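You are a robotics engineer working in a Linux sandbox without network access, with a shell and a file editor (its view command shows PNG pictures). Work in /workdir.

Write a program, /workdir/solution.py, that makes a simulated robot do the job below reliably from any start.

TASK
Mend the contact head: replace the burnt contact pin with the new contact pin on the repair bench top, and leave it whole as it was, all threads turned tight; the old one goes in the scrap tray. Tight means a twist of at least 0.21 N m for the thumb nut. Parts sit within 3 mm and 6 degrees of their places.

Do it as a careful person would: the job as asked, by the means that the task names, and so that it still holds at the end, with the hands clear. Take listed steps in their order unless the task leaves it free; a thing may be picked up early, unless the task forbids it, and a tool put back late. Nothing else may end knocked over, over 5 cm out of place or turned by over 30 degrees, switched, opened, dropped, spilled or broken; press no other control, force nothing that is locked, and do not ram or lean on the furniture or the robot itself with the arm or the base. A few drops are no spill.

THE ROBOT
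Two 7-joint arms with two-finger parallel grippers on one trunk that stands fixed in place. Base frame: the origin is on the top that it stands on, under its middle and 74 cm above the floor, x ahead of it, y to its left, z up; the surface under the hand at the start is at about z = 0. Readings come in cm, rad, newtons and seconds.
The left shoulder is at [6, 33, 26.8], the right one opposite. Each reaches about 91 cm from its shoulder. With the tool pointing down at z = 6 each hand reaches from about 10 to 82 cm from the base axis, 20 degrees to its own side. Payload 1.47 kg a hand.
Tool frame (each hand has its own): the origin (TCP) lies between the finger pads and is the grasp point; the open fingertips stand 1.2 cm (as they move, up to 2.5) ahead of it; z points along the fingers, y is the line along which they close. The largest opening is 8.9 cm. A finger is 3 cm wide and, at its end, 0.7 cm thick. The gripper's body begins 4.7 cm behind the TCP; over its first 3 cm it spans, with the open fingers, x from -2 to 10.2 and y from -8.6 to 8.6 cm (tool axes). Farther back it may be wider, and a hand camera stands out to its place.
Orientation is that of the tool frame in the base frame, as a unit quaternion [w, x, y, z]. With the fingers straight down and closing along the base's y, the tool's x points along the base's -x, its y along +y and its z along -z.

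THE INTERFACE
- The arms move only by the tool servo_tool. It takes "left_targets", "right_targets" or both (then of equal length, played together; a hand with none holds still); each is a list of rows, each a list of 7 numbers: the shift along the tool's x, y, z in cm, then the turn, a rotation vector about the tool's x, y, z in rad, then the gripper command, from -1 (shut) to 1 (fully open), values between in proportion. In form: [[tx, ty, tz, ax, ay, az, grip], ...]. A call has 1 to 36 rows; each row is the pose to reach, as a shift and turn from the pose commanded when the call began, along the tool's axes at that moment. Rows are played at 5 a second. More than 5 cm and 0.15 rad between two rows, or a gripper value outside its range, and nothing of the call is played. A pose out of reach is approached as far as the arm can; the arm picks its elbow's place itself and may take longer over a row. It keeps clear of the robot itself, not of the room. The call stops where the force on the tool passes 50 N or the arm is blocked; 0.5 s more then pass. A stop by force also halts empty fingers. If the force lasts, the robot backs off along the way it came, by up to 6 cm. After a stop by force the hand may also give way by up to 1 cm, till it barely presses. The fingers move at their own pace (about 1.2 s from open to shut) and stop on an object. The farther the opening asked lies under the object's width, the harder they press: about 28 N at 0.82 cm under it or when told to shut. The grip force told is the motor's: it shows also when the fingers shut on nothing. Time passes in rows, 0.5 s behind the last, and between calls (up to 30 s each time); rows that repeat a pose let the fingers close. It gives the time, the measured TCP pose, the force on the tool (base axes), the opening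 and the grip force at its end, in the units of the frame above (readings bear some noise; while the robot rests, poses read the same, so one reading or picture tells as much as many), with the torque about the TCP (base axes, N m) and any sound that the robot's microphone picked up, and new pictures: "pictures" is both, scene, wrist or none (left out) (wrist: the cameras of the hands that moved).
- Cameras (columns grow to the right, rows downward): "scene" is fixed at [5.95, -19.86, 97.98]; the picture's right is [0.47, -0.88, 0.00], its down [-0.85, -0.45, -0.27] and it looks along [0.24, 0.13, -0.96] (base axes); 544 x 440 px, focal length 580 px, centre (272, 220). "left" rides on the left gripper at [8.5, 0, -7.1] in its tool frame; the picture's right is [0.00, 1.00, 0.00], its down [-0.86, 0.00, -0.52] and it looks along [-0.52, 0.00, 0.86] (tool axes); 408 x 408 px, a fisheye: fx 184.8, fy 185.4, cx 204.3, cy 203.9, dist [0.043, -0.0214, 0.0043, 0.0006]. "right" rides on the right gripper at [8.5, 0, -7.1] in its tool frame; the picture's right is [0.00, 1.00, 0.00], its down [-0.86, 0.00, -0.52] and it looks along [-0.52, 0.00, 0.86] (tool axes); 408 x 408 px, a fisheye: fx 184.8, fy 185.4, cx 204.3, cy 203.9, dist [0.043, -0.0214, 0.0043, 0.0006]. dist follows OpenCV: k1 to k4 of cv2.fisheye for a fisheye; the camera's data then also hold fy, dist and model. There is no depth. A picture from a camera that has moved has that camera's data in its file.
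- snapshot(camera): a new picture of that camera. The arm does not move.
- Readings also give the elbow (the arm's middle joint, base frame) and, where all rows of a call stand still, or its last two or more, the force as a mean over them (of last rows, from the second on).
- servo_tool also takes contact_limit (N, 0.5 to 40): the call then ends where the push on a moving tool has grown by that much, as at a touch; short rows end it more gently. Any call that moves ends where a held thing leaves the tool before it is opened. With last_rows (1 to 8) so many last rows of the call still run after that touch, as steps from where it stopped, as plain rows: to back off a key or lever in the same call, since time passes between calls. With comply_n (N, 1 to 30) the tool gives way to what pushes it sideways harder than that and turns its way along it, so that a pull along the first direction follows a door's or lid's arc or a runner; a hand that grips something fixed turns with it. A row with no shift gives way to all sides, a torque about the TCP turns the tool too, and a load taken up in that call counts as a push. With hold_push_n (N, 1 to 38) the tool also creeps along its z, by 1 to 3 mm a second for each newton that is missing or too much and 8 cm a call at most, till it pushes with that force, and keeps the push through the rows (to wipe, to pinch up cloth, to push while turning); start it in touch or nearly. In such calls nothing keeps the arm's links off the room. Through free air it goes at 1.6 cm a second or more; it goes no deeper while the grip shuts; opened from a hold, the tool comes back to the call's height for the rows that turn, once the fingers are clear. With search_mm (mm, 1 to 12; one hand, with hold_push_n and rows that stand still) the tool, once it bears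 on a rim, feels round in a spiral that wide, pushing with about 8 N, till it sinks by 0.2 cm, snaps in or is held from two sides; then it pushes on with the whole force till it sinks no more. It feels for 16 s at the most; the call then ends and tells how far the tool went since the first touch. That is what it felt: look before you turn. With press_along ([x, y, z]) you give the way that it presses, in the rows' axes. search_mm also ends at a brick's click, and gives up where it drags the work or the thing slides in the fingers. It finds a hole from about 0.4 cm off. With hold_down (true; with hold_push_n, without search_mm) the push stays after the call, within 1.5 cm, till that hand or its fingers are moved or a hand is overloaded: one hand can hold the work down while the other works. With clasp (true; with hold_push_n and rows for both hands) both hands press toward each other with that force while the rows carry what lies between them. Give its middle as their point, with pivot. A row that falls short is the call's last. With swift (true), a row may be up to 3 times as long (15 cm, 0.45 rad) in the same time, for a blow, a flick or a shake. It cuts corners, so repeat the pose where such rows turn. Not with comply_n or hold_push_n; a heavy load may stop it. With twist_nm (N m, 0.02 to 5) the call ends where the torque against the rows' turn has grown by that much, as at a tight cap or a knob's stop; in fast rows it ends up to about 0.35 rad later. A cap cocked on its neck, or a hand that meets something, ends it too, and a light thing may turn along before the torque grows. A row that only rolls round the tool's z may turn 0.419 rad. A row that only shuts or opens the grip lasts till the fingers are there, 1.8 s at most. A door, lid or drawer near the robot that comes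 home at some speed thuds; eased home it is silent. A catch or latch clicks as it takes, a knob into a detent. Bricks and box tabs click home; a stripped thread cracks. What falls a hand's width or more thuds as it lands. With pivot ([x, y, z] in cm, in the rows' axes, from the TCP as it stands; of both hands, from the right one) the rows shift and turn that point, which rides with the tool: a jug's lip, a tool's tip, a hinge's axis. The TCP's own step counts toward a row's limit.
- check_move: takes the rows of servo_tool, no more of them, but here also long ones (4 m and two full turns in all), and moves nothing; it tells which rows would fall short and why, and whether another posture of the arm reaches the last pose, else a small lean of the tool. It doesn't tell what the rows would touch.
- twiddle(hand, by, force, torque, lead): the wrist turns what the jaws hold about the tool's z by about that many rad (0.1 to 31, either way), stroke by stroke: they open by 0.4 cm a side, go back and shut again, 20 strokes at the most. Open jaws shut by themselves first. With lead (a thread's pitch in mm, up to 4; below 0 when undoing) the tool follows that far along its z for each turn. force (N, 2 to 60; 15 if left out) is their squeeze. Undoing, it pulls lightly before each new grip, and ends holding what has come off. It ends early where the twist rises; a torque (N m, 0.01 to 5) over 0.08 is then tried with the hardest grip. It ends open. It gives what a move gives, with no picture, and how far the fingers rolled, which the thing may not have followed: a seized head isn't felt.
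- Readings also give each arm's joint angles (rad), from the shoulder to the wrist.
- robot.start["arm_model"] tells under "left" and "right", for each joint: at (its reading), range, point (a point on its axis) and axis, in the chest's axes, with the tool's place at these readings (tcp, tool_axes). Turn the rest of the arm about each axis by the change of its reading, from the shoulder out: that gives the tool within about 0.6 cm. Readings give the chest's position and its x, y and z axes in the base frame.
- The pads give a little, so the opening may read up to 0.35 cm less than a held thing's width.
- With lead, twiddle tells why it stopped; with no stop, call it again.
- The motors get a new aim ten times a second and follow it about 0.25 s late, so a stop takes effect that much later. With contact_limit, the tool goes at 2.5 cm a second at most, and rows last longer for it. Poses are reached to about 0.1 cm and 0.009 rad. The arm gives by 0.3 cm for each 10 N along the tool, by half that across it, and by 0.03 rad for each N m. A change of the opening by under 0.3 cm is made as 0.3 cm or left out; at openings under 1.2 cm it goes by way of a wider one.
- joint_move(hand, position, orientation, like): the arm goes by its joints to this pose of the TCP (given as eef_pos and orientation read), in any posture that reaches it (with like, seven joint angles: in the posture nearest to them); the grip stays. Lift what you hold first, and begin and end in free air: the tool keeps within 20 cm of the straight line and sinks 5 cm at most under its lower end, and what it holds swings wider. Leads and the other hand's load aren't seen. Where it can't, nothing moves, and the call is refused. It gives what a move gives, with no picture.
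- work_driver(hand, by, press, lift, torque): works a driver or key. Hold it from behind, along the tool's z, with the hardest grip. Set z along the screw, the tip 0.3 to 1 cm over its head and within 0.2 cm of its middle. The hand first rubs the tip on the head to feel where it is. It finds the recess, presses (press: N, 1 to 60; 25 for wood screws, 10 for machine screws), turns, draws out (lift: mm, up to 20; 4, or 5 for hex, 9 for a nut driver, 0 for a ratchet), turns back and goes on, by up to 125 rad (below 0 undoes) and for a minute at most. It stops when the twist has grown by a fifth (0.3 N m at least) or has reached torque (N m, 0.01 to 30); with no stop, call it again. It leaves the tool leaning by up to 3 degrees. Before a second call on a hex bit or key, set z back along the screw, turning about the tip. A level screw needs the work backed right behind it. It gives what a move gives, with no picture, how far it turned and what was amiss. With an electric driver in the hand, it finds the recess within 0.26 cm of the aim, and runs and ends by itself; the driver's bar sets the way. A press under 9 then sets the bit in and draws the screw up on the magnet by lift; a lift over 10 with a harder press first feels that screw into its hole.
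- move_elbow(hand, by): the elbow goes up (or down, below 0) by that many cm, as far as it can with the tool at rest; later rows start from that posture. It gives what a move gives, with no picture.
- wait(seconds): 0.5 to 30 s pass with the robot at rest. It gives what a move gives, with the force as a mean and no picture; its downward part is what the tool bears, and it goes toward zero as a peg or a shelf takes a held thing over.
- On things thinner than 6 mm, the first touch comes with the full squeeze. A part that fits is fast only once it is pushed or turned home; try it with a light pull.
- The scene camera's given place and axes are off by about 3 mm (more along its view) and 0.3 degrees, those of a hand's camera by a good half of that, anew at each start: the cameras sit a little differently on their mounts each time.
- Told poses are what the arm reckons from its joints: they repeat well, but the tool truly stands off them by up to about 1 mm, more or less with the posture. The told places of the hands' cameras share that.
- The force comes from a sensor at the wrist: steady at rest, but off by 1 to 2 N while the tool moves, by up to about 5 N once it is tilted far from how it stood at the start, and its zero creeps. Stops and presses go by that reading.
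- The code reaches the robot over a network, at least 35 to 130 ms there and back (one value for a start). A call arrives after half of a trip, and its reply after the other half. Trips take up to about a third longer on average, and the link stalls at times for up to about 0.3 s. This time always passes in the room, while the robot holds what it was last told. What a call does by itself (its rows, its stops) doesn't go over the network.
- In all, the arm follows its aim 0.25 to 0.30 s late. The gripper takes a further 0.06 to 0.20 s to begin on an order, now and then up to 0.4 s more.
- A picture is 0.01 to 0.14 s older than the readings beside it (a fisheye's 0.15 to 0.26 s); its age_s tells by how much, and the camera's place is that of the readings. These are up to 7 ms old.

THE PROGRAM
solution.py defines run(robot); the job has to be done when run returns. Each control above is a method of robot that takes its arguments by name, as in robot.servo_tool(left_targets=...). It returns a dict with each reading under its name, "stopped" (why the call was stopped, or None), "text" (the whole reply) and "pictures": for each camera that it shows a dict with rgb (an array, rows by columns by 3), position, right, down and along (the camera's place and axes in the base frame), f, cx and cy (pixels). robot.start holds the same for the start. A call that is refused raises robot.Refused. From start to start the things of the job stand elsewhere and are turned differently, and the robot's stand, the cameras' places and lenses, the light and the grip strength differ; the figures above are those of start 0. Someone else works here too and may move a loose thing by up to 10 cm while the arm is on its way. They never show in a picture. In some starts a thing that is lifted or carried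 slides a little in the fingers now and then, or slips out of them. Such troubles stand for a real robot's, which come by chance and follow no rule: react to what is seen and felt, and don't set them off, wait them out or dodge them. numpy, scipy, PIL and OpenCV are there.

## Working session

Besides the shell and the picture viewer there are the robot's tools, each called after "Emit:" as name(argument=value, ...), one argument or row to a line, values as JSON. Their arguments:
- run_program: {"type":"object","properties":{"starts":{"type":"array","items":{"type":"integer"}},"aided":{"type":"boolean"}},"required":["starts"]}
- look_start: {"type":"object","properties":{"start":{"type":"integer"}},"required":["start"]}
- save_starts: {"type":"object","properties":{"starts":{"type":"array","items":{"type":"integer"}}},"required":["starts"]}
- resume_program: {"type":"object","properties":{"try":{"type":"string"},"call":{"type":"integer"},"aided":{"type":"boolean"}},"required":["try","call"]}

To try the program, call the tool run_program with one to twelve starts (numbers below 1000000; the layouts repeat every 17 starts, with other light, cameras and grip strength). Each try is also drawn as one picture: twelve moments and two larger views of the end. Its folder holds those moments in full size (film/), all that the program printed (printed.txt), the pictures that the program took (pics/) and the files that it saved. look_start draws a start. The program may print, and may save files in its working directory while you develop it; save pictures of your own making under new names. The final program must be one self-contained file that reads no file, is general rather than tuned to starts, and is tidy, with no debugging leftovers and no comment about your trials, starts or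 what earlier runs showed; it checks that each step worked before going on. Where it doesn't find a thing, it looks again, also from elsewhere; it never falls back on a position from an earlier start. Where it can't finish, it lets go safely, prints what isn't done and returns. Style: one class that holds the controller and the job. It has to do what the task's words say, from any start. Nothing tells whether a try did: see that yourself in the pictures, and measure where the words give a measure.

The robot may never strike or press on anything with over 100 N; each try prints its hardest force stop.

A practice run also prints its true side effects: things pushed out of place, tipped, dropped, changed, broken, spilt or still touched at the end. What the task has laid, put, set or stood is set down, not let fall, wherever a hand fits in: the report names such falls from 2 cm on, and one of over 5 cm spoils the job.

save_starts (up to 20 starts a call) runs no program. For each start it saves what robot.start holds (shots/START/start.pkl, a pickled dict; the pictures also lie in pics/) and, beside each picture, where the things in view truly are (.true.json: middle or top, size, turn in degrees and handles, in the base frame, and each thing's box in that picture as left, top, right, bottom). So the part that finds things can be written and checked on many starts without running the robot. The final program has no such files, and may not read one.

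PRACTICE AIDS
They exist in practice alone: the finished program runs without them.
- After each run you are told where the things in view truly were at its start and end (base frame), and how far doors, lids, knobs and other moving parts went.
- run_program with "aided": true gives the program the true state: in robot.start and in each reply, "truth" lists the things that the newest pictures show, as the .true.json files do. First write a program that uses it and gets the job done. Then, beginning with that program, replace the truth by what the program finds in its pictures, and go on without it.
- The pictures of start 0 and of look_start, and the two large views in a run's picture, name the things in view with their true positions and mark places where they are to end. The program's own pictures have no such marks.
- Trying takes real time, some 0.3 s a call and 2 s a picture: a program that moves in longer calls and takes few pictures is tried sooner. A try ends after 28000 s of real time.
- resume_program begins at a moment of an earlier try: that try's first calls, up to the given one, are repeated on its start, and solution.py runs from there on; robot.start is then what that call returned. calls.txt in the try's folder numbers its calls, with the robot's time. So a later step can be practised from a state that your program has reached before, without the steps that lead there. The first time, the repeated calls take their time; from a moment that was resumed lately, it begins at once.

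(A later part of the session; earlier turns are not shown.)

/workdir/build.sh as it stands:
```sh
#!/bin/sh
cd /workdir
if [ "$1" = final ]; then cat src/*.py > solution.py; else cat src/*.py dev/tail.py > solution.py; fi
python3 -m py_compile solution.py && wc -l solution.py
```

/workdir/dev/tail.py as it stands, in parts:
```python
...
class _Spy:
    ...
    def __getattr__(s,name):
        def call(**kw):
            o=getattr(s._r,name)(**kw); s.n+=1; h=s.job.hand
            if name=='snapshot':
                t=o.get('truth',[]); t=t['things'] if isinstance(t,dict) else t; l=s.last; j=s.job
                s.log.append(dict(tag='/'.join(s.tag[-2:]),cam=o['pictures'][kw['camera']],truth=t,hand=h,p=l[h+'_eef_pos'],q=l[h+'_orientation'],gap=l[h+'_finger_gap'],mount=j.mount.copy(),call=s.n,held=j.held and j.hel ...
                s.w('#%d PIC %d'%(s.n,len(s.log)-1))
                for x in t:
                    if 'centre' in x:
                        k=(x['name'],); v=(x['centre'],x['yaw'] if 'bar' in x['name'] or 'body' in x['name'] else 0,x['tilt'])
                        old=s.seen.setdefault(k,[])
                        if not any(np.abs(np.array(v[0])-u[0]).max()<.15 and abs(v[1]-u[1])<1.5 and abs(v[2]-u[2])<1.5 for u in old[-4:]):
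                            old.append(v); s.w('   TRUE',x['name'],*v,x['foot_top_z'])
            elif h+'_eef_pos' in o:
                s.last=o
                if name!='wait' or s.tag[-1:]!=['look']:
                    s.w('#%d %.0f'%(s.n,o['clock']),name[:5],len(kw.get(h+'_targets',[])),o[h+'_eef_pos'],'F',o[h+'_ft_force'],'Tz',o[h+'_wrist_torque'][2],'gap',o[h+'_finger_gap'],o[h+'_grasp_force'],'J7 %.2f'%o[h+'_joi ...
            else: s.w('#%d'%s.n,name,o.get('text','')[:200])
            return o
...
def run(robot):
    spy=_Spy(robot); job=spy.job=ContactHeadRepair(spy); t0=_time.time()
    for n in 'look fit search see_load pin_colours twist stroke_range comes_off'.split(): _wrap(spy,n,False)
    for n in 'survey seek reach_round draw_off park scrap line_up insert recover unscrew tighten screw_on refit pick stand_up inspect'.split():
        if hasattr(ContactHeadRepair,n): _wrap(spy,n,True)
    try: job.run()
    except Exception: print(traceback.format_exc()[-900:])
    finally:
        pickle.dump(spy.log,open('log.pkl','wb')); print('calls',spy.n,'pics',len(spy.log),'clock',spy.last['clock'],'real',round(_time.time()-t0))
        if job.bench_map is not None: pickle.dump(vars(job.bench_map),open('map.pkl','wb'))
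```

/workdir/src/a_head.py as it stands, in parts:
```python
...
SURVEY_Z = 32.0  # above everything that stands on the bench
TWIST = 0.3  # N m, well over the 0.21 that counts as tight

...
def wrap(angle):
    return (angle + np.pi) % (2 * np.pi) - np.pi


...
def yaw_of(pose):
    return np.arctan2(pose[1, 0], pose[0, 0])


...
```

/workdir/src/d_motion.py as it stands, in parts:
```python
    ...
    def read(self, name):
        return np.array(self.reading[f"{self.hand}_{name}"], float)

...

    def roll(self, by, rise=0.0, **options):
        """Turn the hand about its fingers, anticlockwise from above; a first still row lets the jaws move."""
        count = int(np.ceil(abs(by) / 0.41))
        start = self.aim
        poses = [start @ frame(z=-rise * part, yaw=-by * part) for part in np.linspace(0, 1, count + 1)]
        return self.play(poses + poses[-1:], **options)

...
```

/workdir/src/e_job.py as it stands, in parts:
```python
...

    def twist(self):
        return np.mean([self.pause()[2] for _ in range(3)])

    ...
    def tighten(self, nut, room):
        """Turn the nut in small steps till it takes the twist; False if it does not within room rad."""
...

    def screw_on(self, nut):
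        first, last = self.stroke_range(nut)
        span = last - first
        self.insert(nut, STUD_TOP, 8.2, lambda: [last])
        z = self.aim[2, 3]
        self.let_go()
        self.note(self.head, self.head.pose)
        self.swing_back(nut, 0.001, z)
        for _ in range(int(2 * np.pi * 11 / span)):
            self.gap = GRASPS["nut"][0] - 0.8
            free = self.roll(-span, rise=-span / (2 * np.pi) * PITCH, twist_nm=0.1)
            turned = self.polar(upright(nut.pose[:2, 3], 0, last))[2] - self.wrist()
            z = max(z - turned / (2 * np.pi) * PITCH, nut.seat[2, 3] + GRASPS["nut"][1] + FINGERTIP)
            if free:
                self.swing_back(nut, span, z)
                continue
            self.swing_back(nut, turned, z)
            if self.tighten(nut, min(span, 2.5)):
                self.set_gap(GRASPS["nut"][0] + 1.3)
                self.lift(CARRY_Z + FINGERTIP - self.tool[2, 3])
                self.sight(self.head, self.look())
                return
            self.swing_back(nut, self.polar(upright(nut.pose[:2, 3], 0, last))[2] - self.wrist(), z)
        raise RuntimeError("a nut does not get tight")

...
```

```bash
cd /workdir && cut -c1-600 runs/018_start2/trace.txt
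```

```text
start 94.1 [20.73  6.37 10.03] [ 0.7 -0.5 -0.2] [ 0.08  0.1  -0.02] 4.12 0.0  [-98.0, -90.0]
step 0.05 tw None 8.5 [20.75  6.4  10.  ] [ 1.5 -1.4  0.1] [0.08 0.13 0.22] 2.96 27.8  [-109.0, -90.0]
   undo 94.8 [20.73  6.39 10.01] [ 0.6 -0.2  0.2] [ 0.04  0.13 -0.24] 3.0 28.0  
   undo 95.8 [20.73  6.38 10.  ] [ 0.9 -0.4  0.1] [ 0.04  0.13 -0.23] 3.0 28.2  
   undo 97.2 [20.73  6.4  10.  ] [ 1.3 -0.2  0. ] [ 0.08  0.12 -0.14] 3.0 27.2  
   undone 120.3 [20.77  6.33 10.01] [-0.7 -2.7  0.3] [ 0.06  0.27 -0.1 ] 2.96 27.9  [-92.0, -90.0]
step 0.1 tw None 8.8 [20.76  6.4  10.01] [ 3.3 -0.7  0.1] [0.08 0.12 0.29] 2.96 27.7  [-108.0, -90.0]
   undo 94.8 [20.75  6.4  10.1 ] [ 1.  -0.5  0. ] [ 0.11  0.18 -0.26] 3.0 28.1  
   undo 96.2 [20.75  6.4  10.09] [ 1.  -0.6  0. ] [ 0.12  0.1  -0.26] 3.0 28.0  
   undo 97.0 [20.75  6.4  10.09] [ 0.9 -0.4  0.3] [ 0.09  0.08 -0.27] 3.0 27.8  
   undone 120.4 [20.75  6.41 10.05] [ 1.7 -0.7  0.1] [ 0.04  0.27 -0.07] 2.96 27.7  [-92.0, -90.0]
step 0.2 tw None 8.7 [20.69  6.39  9.99] [-0.8  1.7  0.3] [0.06 0.13 0.29] 2.96 27.9  [-109.0, -90.0]
   undo 94.8 [20.75  6.35 10.06] [ 0.9 -0.5  0.3] [ 0.06  0.06 -0.23] 3.0 27.7  
   undo 96.2 [20.75  6.34 10.05] [ 0.7 -0.5  0. ] [ 0.05  0.08 -0.21] 3.0 27.7  
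   undo 97.2 [20.75  6.34 10.04] [ 0.9 -0.4  0.2] [ 0.07  0.09 -0.21] 3.0 28.1  
   undone 120.3 [20.79  6.37 10.  ] [1.3 0.3 1.7] [ 0.02 -0.02 -0.07] 2.96 27.9  [-92.0, -90.0]
step 0.4 tw None 8.9 [20.7   6.4  10.02] [ 0.  -0.2  0.8] [0.07 0.14 0.25] 2.96 27.9  [-109.0, -90.0]
   undo 94.8 [20.73  6.29 10.06] [ 3.1 -2.1  0.4] [ 0.03  0.07 -0.25] 3.0 28.4  
   undo 95.9 [20.73  6.29 10.05] [ 3.2 -2.2  0.3] [ 0.03  0.12 -0.22] 3.0 28.2  
   undo 97.1 [20.74  6.29 10.05] [ 2.1 -0.5  0.1] [ 0.05  0.12 -0.22] 3.0 27.8  
   undone 120.4 [20.78  6.32 10.02] [ 3.6 -2.9  0.2] [ 0.06  0.19 -0.12] 2.96 28.0  [-92.0, -90.0]
step 0.1 tw 0.3 82.1 [20.74  6.4   9.99] [ 0.8 -0.9  0.3] [ 0.07  0.09 -0.16] 2.96 28.0 stopped in row 3 (left hand): the torque grew by t [-104.0, -90.0]
   undo 94.9 [20.74  6.43 10.06] [ 1.  -0.6  0.2] [ 0.11  0.1  -0.29] 2.96 28.3  
   undo 96.2 [20.74  6.43 10.06] [ 1.2 -0.5  0.2] [ 0.06  0.14 -0.2 ] 3.0 28.6  
   undo 97.3 [20.74  6.43 10.05] [0.  0.  1.3] [ 0.1   0.06 -0.23] 3.0 27.9  
   undone 120.6 [20.73  6.44 10.05] [ 1.6 -0.9  0.1] [0.09 0.21 0.  ] 3.0 27.8  [-78.0, -90.0]
step 0.1 tw 0.4 9.1 [20.71  6.39  9.97] [0.8 2.2 0.1] [0.14 0.05 0.26] 2.96 28.0  [-108.0, -90.0]
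   undo 94.9 [20.72  6.29 10.02] [ 0.7 -0.4  0.4] [ 0.1   0.06 -0.26] 3.0 27.8  
   undo 95.8 [20.74  6.3   9.99] [ 0.9 -0.7  0.1] [ 0.11  0.09 -0.26] 3.0 28.1  
   undo 97.2 [20.74  6.33  9.99] [ 2.6 -2.8  0.1] [ 0.04  0.16 -0.21] 3.0 27.8  
   undone 120.3 [20.74  6.35 10.  ] [ 2.3 -1.6  0. ] [0.04 0.26 0.03] 2.96 28.4  [-91.0, -90.0]
step 0.2 tw 0.4 34.3 [20.69  6.39 10.  ] [ 0.2 -0.6  0.1] [ 0.03  0.07 -0.14] 2.96 27.8 stopped in row 7 (left hand): the torque grew by t [-108.0, -90.0]
   undo 95.1 [20.74  6.41 10.07] [ 1.  -0.6  0. ] [ 0.07  0.12 -0.23] 3.0 27.5  
   undo 96.2 [20.74  6.41 10.06] [ 1.1 -0.4  0.1] [ 0.08  0.08 -0.25] 3.0 28.0  
   undo 97.3 [20.74  6.41 10.05] [ 1.2 -0.3  0.1] [ 0.08  0.14 -0.21] 3.0 27.9  
   undone 120.7 [20.74  6.41 10.01] [ 1.  -1.   0.3] [0.04 0.28 0.  ] 2.96 27.9  [-91.0, -90.0]
step 0.1 tw 0.5 8.9 [20.77  6.42  9.98] [-1.9  2.4  0.5] [0.09 0.12 0.3 ] 2.96 27.8  [-108.0, -90.0]
   undo 94.6 [20.72  6.38 10.02] [ 0.6 -0.3  0.5] [ 0.08  0.07 -0.26] 3.0 28.0  
   undo 96.0 [20.72  6.38 10.01] [ 1.2 -0.6  0.4] [ 0.06  0.13 -0.22] 3.0 27.4  
   undo 97.3 [20.73  6.37 10.01] [ 1.1 -0.5  0.3] [ 0.09  0.11 -0.22] 3.0 27.6  
   undone 120.4 [20.74  6.39  9.98] [ 1.9 -1.8  0.2] [ 0.05  0.23 -0.06] 2.96 28.3  [-91.0, -90.0]
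```

```bash
cd /workdir && python3 - <<'E'
s=open('src/e_job.py').read()
a=s.index("    def twist(self):"); b=s.index("    def screw_on(self, nut):")
s=s[:a]+'''    def tighten(self, room):
        """Turn the nut with the hardest grip till it takes the twist and the pads slide on it; False if it does not."""
        start = yaw_of(self.aim)
        self.gap = 0.0
        if self.roll(-room / 2, step=0.1, twist_nm=TWIST):
            return False
        self.roll(wrap(start - room - yaw_of(self.aim)), step=0.1)
        return True

'''+s[b:]
s=s.replace("if self.tighten(nut, min(span, 2.5)):","if self.tighten(min(span, 3.0)):")
open('src/e_job.py','w').write(s)
s=open('src/d_motion.py').read()
s=s.replace("def roll(self, by, rise=0.0, **options):","def roll(self, by, rise=0.0, step=0.41, **options):").replace("abs(by) / 0.41","abs(by) / step")
open('src/d_motion.py','w').write(s)
s=open('src/a_head.py').read()
s=s.replace("TWIST = 0.3  # N m, well over","TWIST = 0.27  # N m, well over")
open('src/a_head.py','w').write(s)
s=open('dev/tail.py').read()
s=s.replace("pin_colours twist stroke_range","pin_colours stroke_range")
s=s.replace("""x['yaw'] if 'bar' in x['name'] or 'body' in x['name'] else 0""","""x['yaw'] if 'bar' in x['name'] or 'body' in x['name'] or 'nut' in x['name'] else 0""")
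open('dev/tail.py','w').write(s)
E
./build.sh
```

```text
1132 solution.py
```

Emit:
run_program(
  starts=[1,3,4,5,6,7,8,9,10,11,12,13],
  aided=true,
)

```text
start 1: the program ran to its end; ended at 691 s after 404 calls; force stops 0; side effects: none; picture: runs/019_start1/film.png
truly, at the start (base frame, cm): contact pin middle [24.0, -15.8, 6.3], turned -45.0 degrees; contact pin middle [26.0, -17.8, 6.3], turned -45.0 degrees; contact pin middle [45.1, -17.3, 3.1], turned -164.0 degrees; guide bar middle [26.0, -17.8, 6.1], turned -45.0 degrees; clamp bar middle [26.0, -17.8, 7.0], turned -45.0 degrees; thumb nut middle [20.6, -12.4, 8.1], turned -45.0 degrees; thumb nut middle [31.4, -23.2, 8.1], turned -45.0 degrees; burnt contact pin middle [28.0, -19.8, 6.3], turned -45.0 degrees; scrap tray top [19.0, 4.8, 0.4], turned -45.0 degrees; leaflet middle [44.3, 6.0, 13.3], turned -50.0 degrees; contact head body middle [26.0, -17.8, 4.6], turned -45.0 degrees; scrap tray middle [19.0, 4.8, 1.3], turned -45.0 degrees
truly, at the end (base frame, cm): contact pin middle [24.0, -16.0, 6.3], turned -45.0 degrees; contact pin middle [26.0, -17.9, 6.3], turned -45.0 degrees; contact pin middle [28.0, -19.9, 6.3], turned -96.0 degrees; guide bar middle [26.1, -17.9, 6.1], turned 135.0 degrees; clamp bar middle [26.0, -17.9, 7.0], turned 135.0 degrees; thumb nut middle [20.6, -12.6, 8.1], turned -65.0 degrees; thumb nut middle [31.4, -23.3, 8.1], turned -67.0 degrees; burnt contact pin middle [18.9, 4.7, 3.5], turned 0.0 degrees; scrap tray top [19.0, 4.8, 0.4], turned -45.0 degrees; contact head body middle [26.0, -17.9, 4.6], turned -45.0 degrees; scrap tray middle [19.0, 4.8, 1.3], turned -45.0 degrees; leaflet middle [44.3, 6.0, 13.3], turned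 -50.0 degrees
the contact head is mended
calls 404 pics 67 clock 690.7 real 772

start 3: the program ran to its end; ended at 727 s after 411 calls; force stops 0; side effects: none; picture: runs/019_start3/film.png
truly, at the start (base frame, cm): contact pin middle [20.8, 16.8, 6.3], turned -90.0 degrees; contact pin middle [20.8, 14.0, 6.3], turned -90.0 degrees; contact pin middle [20.1, -9.5, 3.1], turned 131.0 degrees; guide bar middle [20.8, 14.0, 6.1], turned -90.0 degrees; clamp bar middle [20.8, 14.0, 7.0], turned -90.0 degrees; thumb nut middle [20.8, 21.6, 8.1], turned -90.0 degrees; thumb nut middle [20.8, 6.4, 8.1], turned -90.0 degrees; burnt contact pin middle [20.8, 11.2, 6.3], turned -90.0 degrees; scrap tray top [31.8, 35.0, 0.4], turned -90.0 degrees; leaflet middle [51.5, 16.1, 13.3], turned -98.0 degrees; contact head body middle [20.8, 14.0, 4.6], turned -90.0 degrees; scrap tray middle [31.8, 35.0, 1.3], turned -90.0 degrees
truly, at the end (base frame, cm): contact pin middle [20.8, 16.8, 6.3], turned -90.0 degrees; contact pin middle [20.8, 14.0, 6.3], turned -90.0 degrees; contact pin middle [20.8, 11.1, 6.3], turned 176.0 degrees; guide bar middle [20.8, 14.0, 6.1], turned -90.0 degrees; clamp bar middle [20.8, 13.9, 7.0], turned -90.0 degrees; thumb nut middle [20.8, 21.6, 8.1], turned -18.0 degrees; thumb nut middle [20.8, 6.4, 8.1], turned 172.0 degrees; burnt contact pin middle [31.9, 35.1, 3.5], turned -67.0 degrees; scrap tray top [31.8, 35.0, 0.4], turned -90.0 degrees; contact head body middle [20.8, 14.0, 4.6], turned -90.0 degrees; scrap tray middle [31.8, 35.0, 1.3], turned -90.0 degrees; leaflet middle [51.5, 16.1, 13.3], turned -98.0 degrees
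the contact head is mended
calls 411 pics 68 clock 727.2 real 763

start 4: the program ran to its end; ended at 353 s after 186 calls; force stops 0; side effects: none; picture: runs/019_start4/film.png
truly, at the start (base frame, cm): contact pin middle [26.6, 18.4, 6.3], turned -135.0 degrees; contact pin middle [24.6, 16.4, 6.3], turned -135.0 degrees; contact pin middle [18.8, -14.6, 3.1], turned -23.0 degrees; guide bar middle [24.6, 16.4, 6.1], turned -135.0 degrees; clamp bar middle [24.6, 16.4, 7.0], turned -135.0 degrees; thumb nut middle [30.0, 21.8, 8.1], turned -135.0 degrees; thumb nut middle [19.2, 11.0, 8.1], turned -135.0 degrees; burnt contact pin middle [22.6, 14.4, 6.3], turned -135.0 degrees; scrap tray top [47.2, 23.5, 0.4], turned -135.0 degrees; leaflet middle [54.8, 1.4, 13.3], turned -147.0 degrees; scrap tray middle [47.2, 23.5, 1.3], turned -135.0 degrees; contact head body middle [24.6, 16.4, 4.6], turned -135.0 degrees
truly, at the end (base frame, cm): contact pin middle [26.6, 18.4, 6.3], turned -135.0 degrees; contact pin middle [24.6, 16.4, 6.3], turned -135.0 degrees; contact pin middle [18.8, -14.6, 3.1], turned -23.0 degrees; guide bar middle [3.7, 6.7, 0.5], turned 111.0 degrees; clamp bar middle [32.1, 37.4, 0.4], turned -171.0 degrees; thumb nut middle [34.6, 29.4, 0.8], turned -175.0 degrees; thumb nut middle [13.3, 4.9, 0.8], turned 28.0 degrees; burnt contact pin middle [47.3, 23.5, 3.5], turned -90.0 degrees; scrap tray top [47.2, 23.5, 0.4], turned -135.0 degrees; leaflet middle [54.8, 1.4, 13.3], turned -147.0 degrees; contact head body middle [24.6, 16.4, 4.6], turned -135.0 degrees
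not done: the arm cannot get to where the work is
calls 186 pics 23 clock 352.7 real 359

start 5: the program ran to its end; ended at 591 s after 366 calls; force stops 0; side effects: none; picture: runs/019_start5/film.png
truly, at the start (base frame, cm): contact pin middle [24.0, -15.8, 6.3], turned -45.0 degrees; contact pin middle [26.0, -17.8, 6.3], turned -45.0 degrees; contact pin middle [40.8, -25.9, 3.1], turned -115.0 degrees; guide bar middle [26.0, -17.8, 6.1], turned -45.0 degrees; clamp bar middle [26.0, -17.8, 7.0], turned -45.0 degrees; thumb nut middle [20.6, -12.4, 8.1], turned -45.0 degrees; thumb nut middle [31.4, -23.2, 8.1], turned -45.0 degrees; burnt contact pin middle [28.0, -19.8, 6.3], turned -45.0 degrees; scrap tray top [19.0, 4.8, 0.4], turned -45.0 degrees; leaflet middle [54.2, -1.0, 13.3], turned -53.0 degrees; contact head body middle [26.0, -17.8, 4.6], turned -45.0 degrees; scrap tray middle [19.0, 4.8, 1.3], turned -45.0 degrees
truly, at the end (base frame, cm): contact pin middle [24.1, -16.0, 6.3], turned -44.0 degrees; contact pin middle [26.0, -17.9, 6.3], turned -45.0 degrees; contact pin middle [28.0, -19.9, 6.3], turned 179.0 degrees; guide bar middle [26.1, -17.9, 6.1], turned -45.0 degrees; clamp bar middle [36.6, -9.0, 0.4], turned -52.0 degrees; thumb nut middle [13.4, -8.1, 0.8], turned -115.0 degrees; thumb nut middle [34.7, -32.5, 0.8], turned -44.0 degrees; burnt contact pin middle [18.8, 4.6, 3.5], turned 0.0 degrees; scrap tray top [19.0, 4.9, 0.4], turned -45.0 degrees; leaflet middle [54.2, -1.0, 13.3], turned -53.0 degrees; contact head body middle [26.0, -18.0, 4.6], turned -45.0 degrees; scrap tray middle [19.0, 4.9, 1.3], turned -45.0 degrees
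not done: the clamp bar does not stay in one place
calls 366 pics 63 clock 590.6 real 574

start 6: the program ran to its end; ended at 725 s after 395 calls; force stops 0; side effects: none; picture: runs/019_start6/film.png
truly, at the start (base frame, cm): contact pin middle [20.8, 16.8, 6.3], turned -90.0 degrees; contact pin middle [20.8, 14.0, 6.3], turned -90.0 degrees; contact pin middle [31.1, 17.6, 3.1], turned 174.0 degrees; guide bar middle [20.8, 14.0, 6.1], turned -90.0 degrees; clamp bar middle [20.8, 14.0, 7.0], turned -90.0 degrees; thumb nut middle [20.8, 21.6, 8.1], turned -90.0 degrees; thumb nut middle [20.8, 6.4, 8.1], turned -90.0 degrees; burnt contact pin middle [20.8, 11.2, 6.3], turned -90.0 degrees; scrap tray top [31.8, 35.0, 0.4], turned -90.0 degrees; leaflet middle [54.5, 5.5, 13.3], turned -81.0 degrees; scrap tray middle [31.8, 35.0, 1.3], turned -90.0 degrees; contact head body middle [20.8, 14.0, 4.6], turned -90.0 degrees
truly, at the end (base frame, cm): contact pin middle [20.8, 16.8, 6.3], turned -90.0 degrees; contact pin middle [20.8, 14.0, 6.3], turned -90.0 degrees; contact pin middle [20.8, 11.2, 6.3], turned -141.0 degrees; guide bar middle [20.8, 14.0, 6.1], turned -90.0 degrees; clamp bar middle [20.8, 14.0, 7.0], turned -90.0 degrees; thumb nut middle [20.8, 21.6, 8.1], turned -99.0 degrees; thumb nut middle [20.8, 6.4, 8.1], turned -108.0 degrees; burnt contact pin middle [31.7, 35.0, 3.5], turned -23.0 degrees; scrap tray top [31.8, 35.0, 0.4], turned -90.0 degrees; contact head body middle [20.8, 14.0, 4.6], turned -90.0 degrees; scrap tray middle [31.8, 35.0, 1.3], turned -90.0 degrees; leaflet middle [54.5, 5.5, 13.3], turned -81.0 degrees
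the contact head is mended
calls 395 pics 65 clock 724.5 real 758

start 7: the program ran to its end; ended at 735 s after 403 calls; force stops 0; side effects: none; picture: runs/019_start7/film.png
truly, at the start (base frame, cm): contact pin middle [17.0, -8.8, 6.3], turned -45.0 degrees; contact pin middle [18.9, -10.8, 6.3], turned -45.0 degrees; contact pin middle [33.0, -20.2, 3.1], turned 129.0 degrees; guide bar middle [18.9, -10.8, 6.1], turned -45.0 degrees; clamp bar middle [18.9, -10.8, 7.0], turned -45.0 degrees; thumb nut middle [13.6, -5.4, 8.1], turned -45.0 degrees; thumb nut middle [24.3, -16.1, 8.1], turned -45.0 degrees; burnt contact pin middle [20.9, -12.7, 6.3], turned -45.0 degrees; scrap tray top [11.9, 11.9, 0.4], turned -45.0 degrees; leaflet middle [44.1, 5.7, 13.3], turned -51.0 degrees; contact head body middle [18.9, -10.8, 4.6], turned -45.0 degrees
truly, at the end (base frame, cm): contact pin middle [17.0, -8.9, 6.3], turned -45.0 degrees; contact pin middle [19.0, -10.9, 6.3], turned -45.0 degrees; contact pin middle [21.0, -12.9, 6.3], turned 151.0 degrees; guide bar middle [19.1, -10.9, 6.1], turned 135.0 degrees; clamp bar middle [19.0, -10.8, 7.0], turned -45.0 degrees; thumb nut middle [13.6, -5.5, 8.1], turned 125.0 degrees; thumb nut middle [24.4, -16.3, 8.1], turned 107.0 degrees; burnt contact pin middle [11.8, 11.9, 3.5], turned -22.0 degrees; scrap tray top [11.9, 11.9, 0.4], turned -45.0 degrees; contact head body middle [19.0, -10.9, 4.6], turned -45.0 degrees; scrap tray middle [11.9, 11.9, 1.3], turned -45.0 degrees; leaflet middle [44.1, 5.7, 13.3], turned -51.0 degrees
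the contact head is mended
calls 403 pics 66 clock 735.2 real 821

start 8: the program ran to its end; ended at 690 s after 400 calls; force stops 0; side effects: none; picture: runs/019_start8/film.png
truly, at the start (base frame, cm): contact pin middle [15.8, 11.8, 6.3], turned -90.0 degrees; contact pin middle [15.8, 9.0, 6.3], turned -90.0 degrees; contact pin middle [23.5, -22.7, 3.1], turned 78.0 degrees; guide bar middle [15.8, 9.0, 6.1], turned -90.0 degrees; clamp bar middle [15.8, 9.0, 7.0], turned -90.0 degrees; thumb nut middle [15.8, 16.6, 8.1], turned -90.0 degrees; thumb nut middle [15.8, 1.4, 8.1], turned -90.0 degrees; burnt contact pin middle [15.8, 6.2, 6.3], turned -90.0 degrees; scrap tray top [26.8, 30.0, 0.4], turned -90.0 degrees; leaflet middle [52.1, 1.2, 13.3], turned -90.0 degrees; scrap tray middle [26.8, 30.0, 1.3], turned -90.0 degrees; contact head body middle [15.8, 9.0, 4.6], turned -90.0 degrees
truly, at the end (base frame, cm): contact pin middle [15.7, 11.9, 6.3], turned -90.0 degrees; contact pin middle [15.7, 9.1, 6.3], turned -90.0 degrees; contact pin middle [15.7, 6.3, 6.3], turned 55.0 degrees; guide bar middle [15.8, 9.0, 6.1], turned -90.0 degrees; clamp bar middle [15.7, 9.1, 7.0], turned -91.0 degrees; thumb nut middle [15.8, 16.7, 8.1], turned 36.0 degrees; thumb nut middle [15.6, 1.5, 8.1], turned -142.0 degrees; burnt contact pin middle [26.7, 30.1, 3.5], turned -15.0 degrees; scrap tray top [26.8, 30.0, 0.4], turned -90.0 degrees; contact head body middle [15.7, 9.1, 4.6], turned -91.0 degrees; scrap tray middle [26.8, 30.0, 1.3], turned -90.0 degrees; leaflet middle [52.1, 1.2, 13.3], turned -90.0 degrees
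the contact head is mended
calls 400 pics 67 clock 690.3 real 792

start 9: the program ran to its end; ended at 733 s after 405 calls; force stops 0; side effects: none; picture: runs/019_start9/film.png
truly, at the start (base frame, cm): contact pin middle [24.0, -15.8, 6.3], turned -45.0 degrees; contact pin middle [26.0, -17.8, 6.3], turned -45.0 degrees; contact pin middle [38.7, -12.2, 3.1], turned -84.0 degrees; guide bar middle [26.0, -17.8, 6.1], turned -45.0 degrees; clamp bar middle [26.0, -17.8, 7.0], turned -45.0 degrees; thumb nut middle [20.6, -12.4, 8.1], turned -45.0 degrees; thumb nut middle [31.4, -23.2, 8.1], turned -45.0 degrees; burnt contact pin middle [28.0, -19.8, 6.3], turned -45.0 degrees; scrap tray top [19.0, 4.8, 0.4], turned -45.0 degrees; leaflet middle [50.1, 2.4, 13.3], turned -47.0 degrees; contact head body middle [26.0, -17.8, 4.6], turned -45.0 degrees; scrap tray middle [19.0, 4.8, 1.3], turned -45.0 degrees
truly, at the end (base frame, cm): contact pin middle [24.0, -15.7, 6.3], turned -45.0 degrees; contact pin middle [26.0, -17.7, 6.3], turned -45.0 degrees; contact pin middle [27.9, -19.7, 6.3], turned -84.0 degrees; guide bar middle [26.0, -17.7, 6.1], turned 135.0 degrees; clamp bar middle [26.0, -17.7, 7.0], turned 135.0 degrees; thumb nut middle [20.6, -12.4, 8.1], turned -68.0 degrees; thumb nut middle [31.4, -23.1, 8.1], turned -116.0 degrees; burnt contact pin middle [19.0, 4.9, 3.5], turned 0.0 degrees; scrap tray top [19.0, 4.8, 0.4], turned -45.0 degrees; contact head body middle [26.0, -17.7, 4.6], turned -45.0 degrees; scrap tray middle [19.0, 4.8, 1.3], turned -45.0 degrees; leaflet middle [50.1, 2.4, 13.3], turned -47.0 degrees
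the contact head is mended
calls 405 pics 65 clock 732.3 real 800

start 10: the program ran to its end; ended at 672 s after 383 calls; force stops 0; side effects: none; picture: runs/019_start10/film.png
truly, at the start (base frame, cm): contact pin middle [24.0, -15.8, 6.3], turned -45.0 degrees; contact pin middle [26.0, -17.8, 6.3], turned -45.0 degrees; contact pin middle [38.2, -14.9, 3.1], turned -25.0 degrees; guide bar middle [26.0, -17.8, 6.1], turned -45.0 degrees; clamp bar middle [26.0, -17.8, 7.0], turned -45.0 degrees; thumb nut middle [20.6, -12.4, 8.1], turned -45.0 degrees; thumb nut middle [31.4, -23.2, 8.1], turned -45.0 degrees; burnt contact pin middle [28.0, -19.8, 6.3], turned -45.0 degrees; scrap tray top [19.0, 4.8, 0.4], turned -45.0 degrees; leaflet middle [56.7, 2.1, 13.3], turned -44.0 degrees; contact head body middle [26.0, -17.8, 4.6], turned -45.0 degrees; scrap tray middle [19.0, 4.8, 1.3], turned -45.0 degrees
truly, at the end (base frame, cm): contact pin middle [24.1, -15.9, 6.3], turned -45.0 degrees; contact pin middle [26.0, -17.9, 6.3], turned -45.0 degrees; contact pin middle [28.0, -19.8, 6.3], turned 64.0 degrees; guide bar middle [26.1, -17.8, 6.1], turned -45.0 degrees; clamp bar middle [26.0, -17.9, 7.0], turned 135.0 degrees; thumb nut middle [20.6, -12.5, 8.1], turned -63.0 degrees; thumb nut middle [31.4, -23.2, 8.1], turned -62.0 degrees; burnt contact pin middle [18.9, 4.8, 3.5], turned -9.0 degrees; scrap tray top [19.0, 4.9, 0.4], turned -45.0 degrees; contact head body middle [26.0, -17.9, 4.6], turned -45.0 degrees; scrap tray middle [19.0, 4.9, 1.3], turned -45.0 degrees; leaflet middle [56.7, 2.1, 13.3], turned -44.0 degrees
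the contact head is mended
calls 383 pics 61 clock 671.4 real 738

start 11: the program ran to its end; ended at 239 s after 117 calls; force stops 0; side effects: ch nut0 is still touched; picture: runs/019_start11/film.png
truly, at the start (base frame, cm): contact pin middle [17.0, -8.8, 6.3], turned -45.0 degrees; contact pin middle [19.0, -10.7, 6.3], turned -45.0 degrees; contact pin middle [29.2, -25.1, 3.1], turned -7.0 degrees; guide bar middle [19.0, -10.7, 6.1], turned -45.0 degrees; clamp bar middle [19.0, -10.7, 7.0], turned -45.0 degrees; thumb nut middle [13.6, -5.4, 8.1], turned -45.0 degrees; thumb nut middle [24.3, -16.1, 8.1], turned -45.0 degrees; burnt contact pin middle [20.9, -12.7, 6.3], turned -45.0 degrees; scrap tray top [11.9, 11.9, 0.4], turned -45.0 degrees; leaflet middle [43.6, 0.0, 13.3], turned -31.0 degrees; contact head body middle [19.0, -10.7, 4.6], turned -45.0 degrees
truly, at the end (base frame, cm): contact pin middle [17.0, -8.8, 6.3], turned -45.0 degrees; contact pin middle [18.9, -10.8, 6.3], turned -45.0 degrees; contact pin middle [29.2, -25.1, 3.1], turned -7.0 degrees; guide bar middle [18.9, -10.8, 6.1], turned -45.0 degrees; clamp bar middle [18.9, -10.8, 7.0], turned -45.0 degrees; thumb nut middle [4.1, -5.8, 11.6], turned -38.0 degrees; thumb nut middle [36.2, -26.6, 0.8], turned 164.0 degrees; burnt contact pin middle [20.9, -12.7, 6.3], turned -45.0 degrees; scrap tray top [11.9, 11.9, 0.4], turned -45.0 degrees; contact head body middle [18.9, -10.8, 4.6], turned -45.0 degrees; scrap tray middle [11.9, 11.9, 1.3], turned -45.0 degrees; leaflet middle [43.6, 0.0, 13.3], turned -31.0 degrees
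not done: the arm cannot get to where the work is
calls 117 pics 12 clock 238.7 real 275

start 12: the program ran to its end; ended at 310 s after 165 calls; force stops 0; side effects: none; picture: runs/019_start12/film.png
truly, at the start (base frame, cm): contact pin middle [24.0, -15.8, 6.3], turned -45.0 degrees; contact pin middle [26.0, -17.8, 6.3], turned -45.0 degrees; contact pin middle [38.8, -24.2, 3.1], turned 22.0 degrees; guide bar middle [26.0, -17.8, 6.1], turned -45.0 degrees; clamp bar middle [26.0, -17.8, 7.0], turned -45.0 degrees; thumb nut middle [20.6, -12.4, 8.1], turned -45.0 degrees; thumb nut middle [31.4, -23.2, 8.1], turned -45.0 degrees; burnt contact pin middle [28.0, -19.8, 6.3], turned -45.0 degrees; scrap tray top [19.0, 4.8, 0.4], turned -45.0 degrees; leaflet middle [46.7, 0.9, 13.3], turned -46.0 degrees; contact head body middle [26.0, -17.8, 4.6], turned -45.0 degrees; scrap tray middle [19.0, 4.8, 1.3], turned -45.0 degrees
truly, at the end (base frame, cm): contact pin middle [23.9, -16.0, 6.3], turned -45.0 degrees; contact pin middle [25.9, -17.9, 6.3], turned -45.0 degrees; contact pin middle [38.8, -24.2, 3.1], turned 22.0 degrees; guide bar middle [-1.1, -9.0, 0.5], turned 16.0 degrees; clamp bar middle [30.5, -39.1, 0.4], turned 166.0 degrees; thumb nut middle [14.7, -6.5, 0.8], turned -91.0 degrees; thumb nut middle [35.9, -30.8, 0.8], turned 61.0 degrees; burnt contact pin middle [27.9, -19.9, 6.3], turned -45.0 degrees; scrap tray top [19.0, 4.8, 0.4], turned -45.0 degrees; scrap tray middle [19.0, 4.8, 1.3], turned -45.0 degrees; contact head body middle [26.0, -17.9, 4.6], turned -45.0 degrees
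not done: the arm cannot get to where the work is
calls 165 pics 19 clock 310.1 real 314

start 13: the program ran to its end; ended at 475 s after 301 calls; force stops 0; side effects: none; picture: runs/019_start13/film.png
truly, at the start (base frame, cm): contact pin middle [20.8, 16.8, 6.3], turned -90.0 degrees; contact pin middle [20.8, 14.0, 6.3], turned -90.0 degrees; contact pin middle [23.6, -9.3, 3.1], turned -167.0 degrees; guide bar middle [20.8, 14.0, 6.1], turned -90.0 degrees; clamp bar middle [20.8, 14.0, 7.0], turned -90.0 degrees; thumb nut middle [20.8, 21.6, 8.1], turned -90.0 degrees; thumb nut middle [20.8, 6.4, 8.1], turned -90.0 degrees; burnt contact pin middle [20.8, 11.2, 6.3], turned -90.0 degrees; scrap tray top [31.8, 35.0, 0.4], turned -90.0 degrees; leaflet middle [55.3, 19.9, 13.3], turned -95.0 degrees; scrap tray middle [31.8, 35.0, 1.3], turned -90.0 degrees; contact head body middle [20.8, 14.0, 4.6], turned -90.0 degrees
truly, at the end (base frame, cm): guide bar middle [18.2, -5.8, 0.5], turned -40.0 degrees; clamp bar middle [35.8, 6.5, 0.4], turned 108.0 degrees; thumb nut middle [34.4, 21.8, 0.8], turned -102.0 degrees; thumb nut middle [18.7, -1.8, 0.8], turned 84.0 degrees; contact head body middle [20.8, 14.0, 4.6], turned -90.0 degrees; leaflet middle [55.3, 19.9, 13.3], turned -95.0 degrees; scrap tray middle [31.8, 35.0, 1.3], turned -90.0 degrees
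the guide bar slipped out of the fingers: trying again
the fingers met something over the guide bar: trying again
the fingers met something over the guide bar: trying again
the fingers met something over the guide bar: trying again
the fingers met something over the guide bar: trying again
not done: the guide bar keeps getting away
calls 301 pics 48 clock 475.1 real 438
```

```bash
cd /workdir; for s in 4 11 12; do echo == $s; tail -n 7 runs/019_start$s/trace.txt | cut -c1-200 | sed 's/servo//'; done; echo == 5; tail -n 22 runs/019_start5/trace.txt | cut -c1-160; echo == 13; n=$(grep -n "> recover" runs/019_start13/trace.txt | head -1 | cut -d: -f1); tail -n +$((n-12)) runs/019_start13/trace.txt | cut -c1-170 | sed 's/servo//' | head -60
```

```text
== 4
  #182 342  2 [47.25, 23.36, 8.12] F [0.0, 0.4, -0.4] Tz 0.0 gap 1.19 23.1 J7 1.85 
  #183 345  19 [47.32, 23.35, 6.13] F [0.5, 0.2, 0.3] Tz 0.0 gap 1.19 23.3 J7 1.87  row 15 (left hand): changed by as much as was asked
  #184 347  3 [47.31, 23.35, 6.13] F [0.1, 0.1, 0.2] Tz 0.01 gap 2.49 0.0 J7 1.87 
  #185 348  3 [47.28, 23.36, 12.11] F [-0.1, 0.5, 0.2] Tz 0.0 gap 2.49 0.0 J7 1.81 
> pick new pin
  > reach_round new pin
    #186 353  23 [29.03, -8.66, 32.09] F [0.2, 0.2, 0.1] Tz -0.01 gap 2.81 0.0 J7 2.32 
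== 11
    #114 236  1 [13.48, -5.43, 14.17] F [-0.1, -0.2, -0.4] Tz -0.01 gap 2.99 26.9 J7 -2.67 
      #116 PIC 11
         TRUE thumb nut [13.5, -5.4, 12.2] -38.0 1 [11.5, 13.0]
        fit nut [13.43 -5.39 11.46|0.0 -0.0 -130.6] 0.94
      grip [0.02 0.05 2.72|-0.1 -0.3 0.0]
> park nut
  #117 239  8 [4.08, -5.77, 13.53] F [-0.1, -0.4, -0.2] Tz 0.0 gap 2.99 27.3 J7 -2.44 
== 12
  #161 302  1 [-1.13, -9.04, 4.66] F [-0.2, 0.7, -1.1] Tz 0.01 gap 3.4 25.4 J7 1.10 
  #162 307  19 [-1.06, -8.96, 2.67] F [0.0, 0.4, -1.0] Tz 0.01 gap 3.4 24.9 J7 1.63 
  #163 308  3 [-1.1, -9.01, 2.66] F [-2.3, -1.3, -0.3] Tz 0.1 gap 4.71 0.0 J7 1.63 
  #164 309  2 [-1.07, -9.01, 6.67] F [0.1, 0.7, -0.2] Tz 0.01 gap 4.71 0.1 J7 1.62 
> pick burnt pin
  > reach_round burnt pin
    #165 310  13 [-1.06, -8.98, 11.2] F [0.0, 0.1, -0.2] Tz 0.01 gap 2.71 0.0 J7 1.63 
== 5
      #352 570 servo 1 [36.65, -9.15, 17.99] F [0.2, 0.5, 0.6] Tz 0.01 gap 4.12 0.1 J7 2.10 
        #354 PIC 59
        search 0.96@(36.7,-9.4) 0.75@(52.9,-13.9) 0.71@(49.6,-9.4)
        fit clamp bar [36.65 -9.14 -0.05|0.0 0.0 128.0] 0.99
        fit clamp bar [53.05 -13.77 -0.00|0.0 0.0 123.4] 0.37
        fit clamp bar [50.14 -9.27 -0.00|0.0 0.0 126.6] 0.42
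    #355 574 servo 8 [36.66, -9.15, 13.42] F [0.5, 0.4, 1.0] Tz 0.0 gap 4.12 0.0 J7 1.50 
    #356 575 servo 4 [36.63, -9.18, 4.43] F [0.2, 0.5, 0.7] Tz 0.0 gap 4.12 0.0 J7 1.64 
      #358 PIC 60
      search 0.02@(37.5,-10.9) -1.00@(23.1,-22.6) -1.00@(23.1,-22.6)
      search 0.02@(38.7,-12.4) 0.01@(33.9,-16.0) 0.01@(42.9,-16.0)
    > seek clamp bar
      #359 579 servo 10 [36.66, -9.17, 17.98] F [0.1, 0.6, 0.7] Tz 0.0 gap 4.12 0.1 J7 2.09 
      #360 580 servo 1 [36.65, -9.17, 17.97] F [0.3, 0.6, 0.6] Tz 0.0 gap 4.12 0.1 J7 2.09 
        #362 PIC 61
      #363 589 servo 35 [36.68, -9.15, 18.06] F [0.3, 0.5, 0.3] Tz 0.0 gap 4.12 0.0 J7 -2.17 
      #364 590 servo 1 [36.67, -9.16, 18.06] F [0.3, 0.4, 0.3] Tz -0.01 gap 4.12 0.0 J7 -2.17 
        #366 PIC 62
        search 0.96@(36.6,-9.1) 0.74@(52.8,-13.9) 0.70@(45.9,-3.4)
        fit clamp bar [36.66 -9.15 -0.02|0.0 0.0 128.0] 0.98
        fit clamp bar [53.04 -13.73 -0.01|0.0 0.0 123.1] 0.38
        fit clamp bar [45.90 -3.55 -0.00|0.0 0.0 126.7] 0.38
== 13
    #234 402  2 [13.33, -12.86, 3.23] F [-0.3, 0.1, 0.5] Tz 0.02 gap 4.88 0.0 J7 0.81 
    #235 403  4 [13.28, -12.81, 2.61] F [-0.1, 0.0, 0.7] Tz 0.01 gap 4.88 0.0 J7 0.82 
  #236 405  3 [13.3, -12.92, 2.61] F [-0.2, -0.4, 0.4] Tz -0.01 gap 3.41 26.5 J7 0.83 
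  > draw_off guide bar
    #237 406  1 [13.26, -12.84, 4.55] F [-0.2, -0.3, -0.6] Tz 0.0 gap 3.41 26.2 J7 0.79 
      #239 PIC 35
         TRUE guide bar [13.3, -12.9, 2.5] -51.0 0 [2.0, 3.0]
        fit guide bar [13.22 -12.77 1.97|-0.1 0.0 -51.2] 0.70
      grip [-0.07 0.03 2.66|-0.4 -0.2 0.2]
> refit guide bar
  > insert guide bar
    #240 409  16 [18.89, -2.72, 13.69] F [0.0, -0.1, 0.1] Tz 0.01 gap 2.41 0.0 J7 -0.05  row 8 (left hand): the held thing left the tool ('heard', 'thud')
> recover guide bar
  #241 411  3 [18.91, -2.74, 13.71] F [0.0, -0.2, 0.3] Tz 0.01 gap 4.88 0.1 J7 -0.05 
  #242 412  1 [18.87, -2.7, 14.72] F [-0.3, -0.1, 0.6] Tz 0.0 gap 4.88 0.0 J7 -0.06 
    #244 PIC 36
       TRUE guide bar [18.2, -5.8, 0.5] -40.0 0 [0.0, 1.0]
       TRUE thumb nut [18.8, -1.9, 0.8] 84.0 0 [0.0, 1.5]
  > seek guide bar
    #245 417  18 [18.83, -2.66, 18.02] F [-0.1, 0.1, 0.3] Tz 0.01 gap 4.88 0.1 J7 1.89 
    #246 418  1 [18.83, -2.65, 18.01] F [-0.3, -0.1, 0.4] Tz 0.0 gap 4.88 0.1 J7 1.89 
      #248 PIC 37
    #249 423  19 [18.8, -2.68, 18.02] F [0.0, -0.3, 0.7] Tz 0.0 gap 4.88 0.1 J7 -0.15 
    #250 424  1 [18.82, -2.69, 18.02] F [0.0, -0.1, 0.6] Tz 0.0 gap 4.88 0.0 J7 -0.15 
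      #252 PIC 38
    #253 430  19 [18.83, -2.71, 18.01] F [0.0, 0.2, 0.7] Tz 0.01 gap 4.88 0.1 J7 -2.27 
    #254 431  1 [18.84, -2.71, 18.02] F [-0.1, 0.2, 0.6] Tz 0.01 gap 4.88 0.1 J7 -2.27 
      #256 PIC 39
      search 1.10@(18.2,-5.7) 0.72@(14.0,-2.1) 0.71@(22.4,-9.3)
      fit guide bar [18.12 -5.71 -0.03|0.0 0.0 140.1] 0.75
      fit guide bar [13.69 -2.01 -0.01|0.0 0.0 140.2] 0.44
      fit guide bar [22.55 -9.41 -0.01|0.0 0.0 140.0] 0.46
> pick guide bar
  > reach_round guide bar
    #257 434  7 [18.16, -5.66, 13.41] F [-0.1, -0.1, 0.5] Tz 0.0 gap 4.88 0.0 J7 -2.59 
    #258 435  1 [18.17, -5.65, 13.41] F [0.0, -0.1, 0.5] Tz 0.01 gap 4.88 0.2 J7 -2.59 
      #260 PIC 40
      search 1.10@(18.1,-5.7) -1.00@(4.6,-19.2) -1.00@(4.6,-19.2)
      fit guide bar [18.14 -5.72 -0.02|0.0 0.0 140.1] 0.73
    #261 438  4 [18.11, -5.68, 4.63] F [0.3, -0.1, 0.4] Tz 0.01 gap 4.88 0.1 J7 -2.51 
      #263 PIC 41
      search 1.09@(18.4,-6.0) -1.00@(4.6,-19.2) -1.00@(4.6,-19.2)
      fit guide bar [18.18 -5.73 -0.03|0.0 0.0 140.0] 0.76
    #264 440  1 [18.23, -5.7, 4.05] F [0.1, -0.4, 0.7] Tz 0.01 gap 4.88 0.0 J7 -2.50 
    #265 441  2 [18.18, -5.73, 3.78] F [-0.7, -0.3, 1.1] Tz 0.03 gap 4.88 0.2 J7 -2.49  row 2 (left hand): changed by as much as was asked
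    #266 442  1 [18.18, -5.73, 5.81] F [0.0, -0.4, 0.4] Tz 0.0 gap 4.88 0.0 J7 -2.52 
> recover guide bar
  #267 443  3 [18.16, -5.75, 5.79] F [0.0, -0.1, 0.5] Tz 0.0 gap 4.88 0.1 J7 -2.52 
  #268 445  4 [18.2, -5.67, 13.52] F [0.1, 0.3, 0.2] Tz 0.01 gap 4.88 0.1 J7 -2.60 
> pick guide bar
  > reach_round guide bar
    #269 445  1 [18.2, -5.8, 13.42] F [0.2, 0.1, 0.5] Tz 0.0 gap 4.88 0.0 J7 -2.61 
      #271 PIC 42
      search 1.10@(18.2,-5.7) -1.00@(4.7,-19.2) -1.00@(4.7,-19.2)
      fit guide bar [18.12 -5.69 -0.01|0.0 0.0 139.9] 0.71
    #272 448  4 [18.08, -5.69, 4.66] F [-0.2, -0.3, 0.6] Tz 0.01 gap 4.88 0.2 J7 -2.52 
      #274 PIC 43
      search 1.10@(18.7,-6.0) -1.00@(4.6,-19.2) -1.00@(4.6,-19.2)
      fit guide bar [18.20 -5.76 -0.03|0.0 0.0 140.0] 0.75
    #275 450  1 [18.21, -5.75, 3.98] F [0.0, -0.2, 0.4] Tz 0.01 gap 4.88 0.1 J7 -2.49 
```

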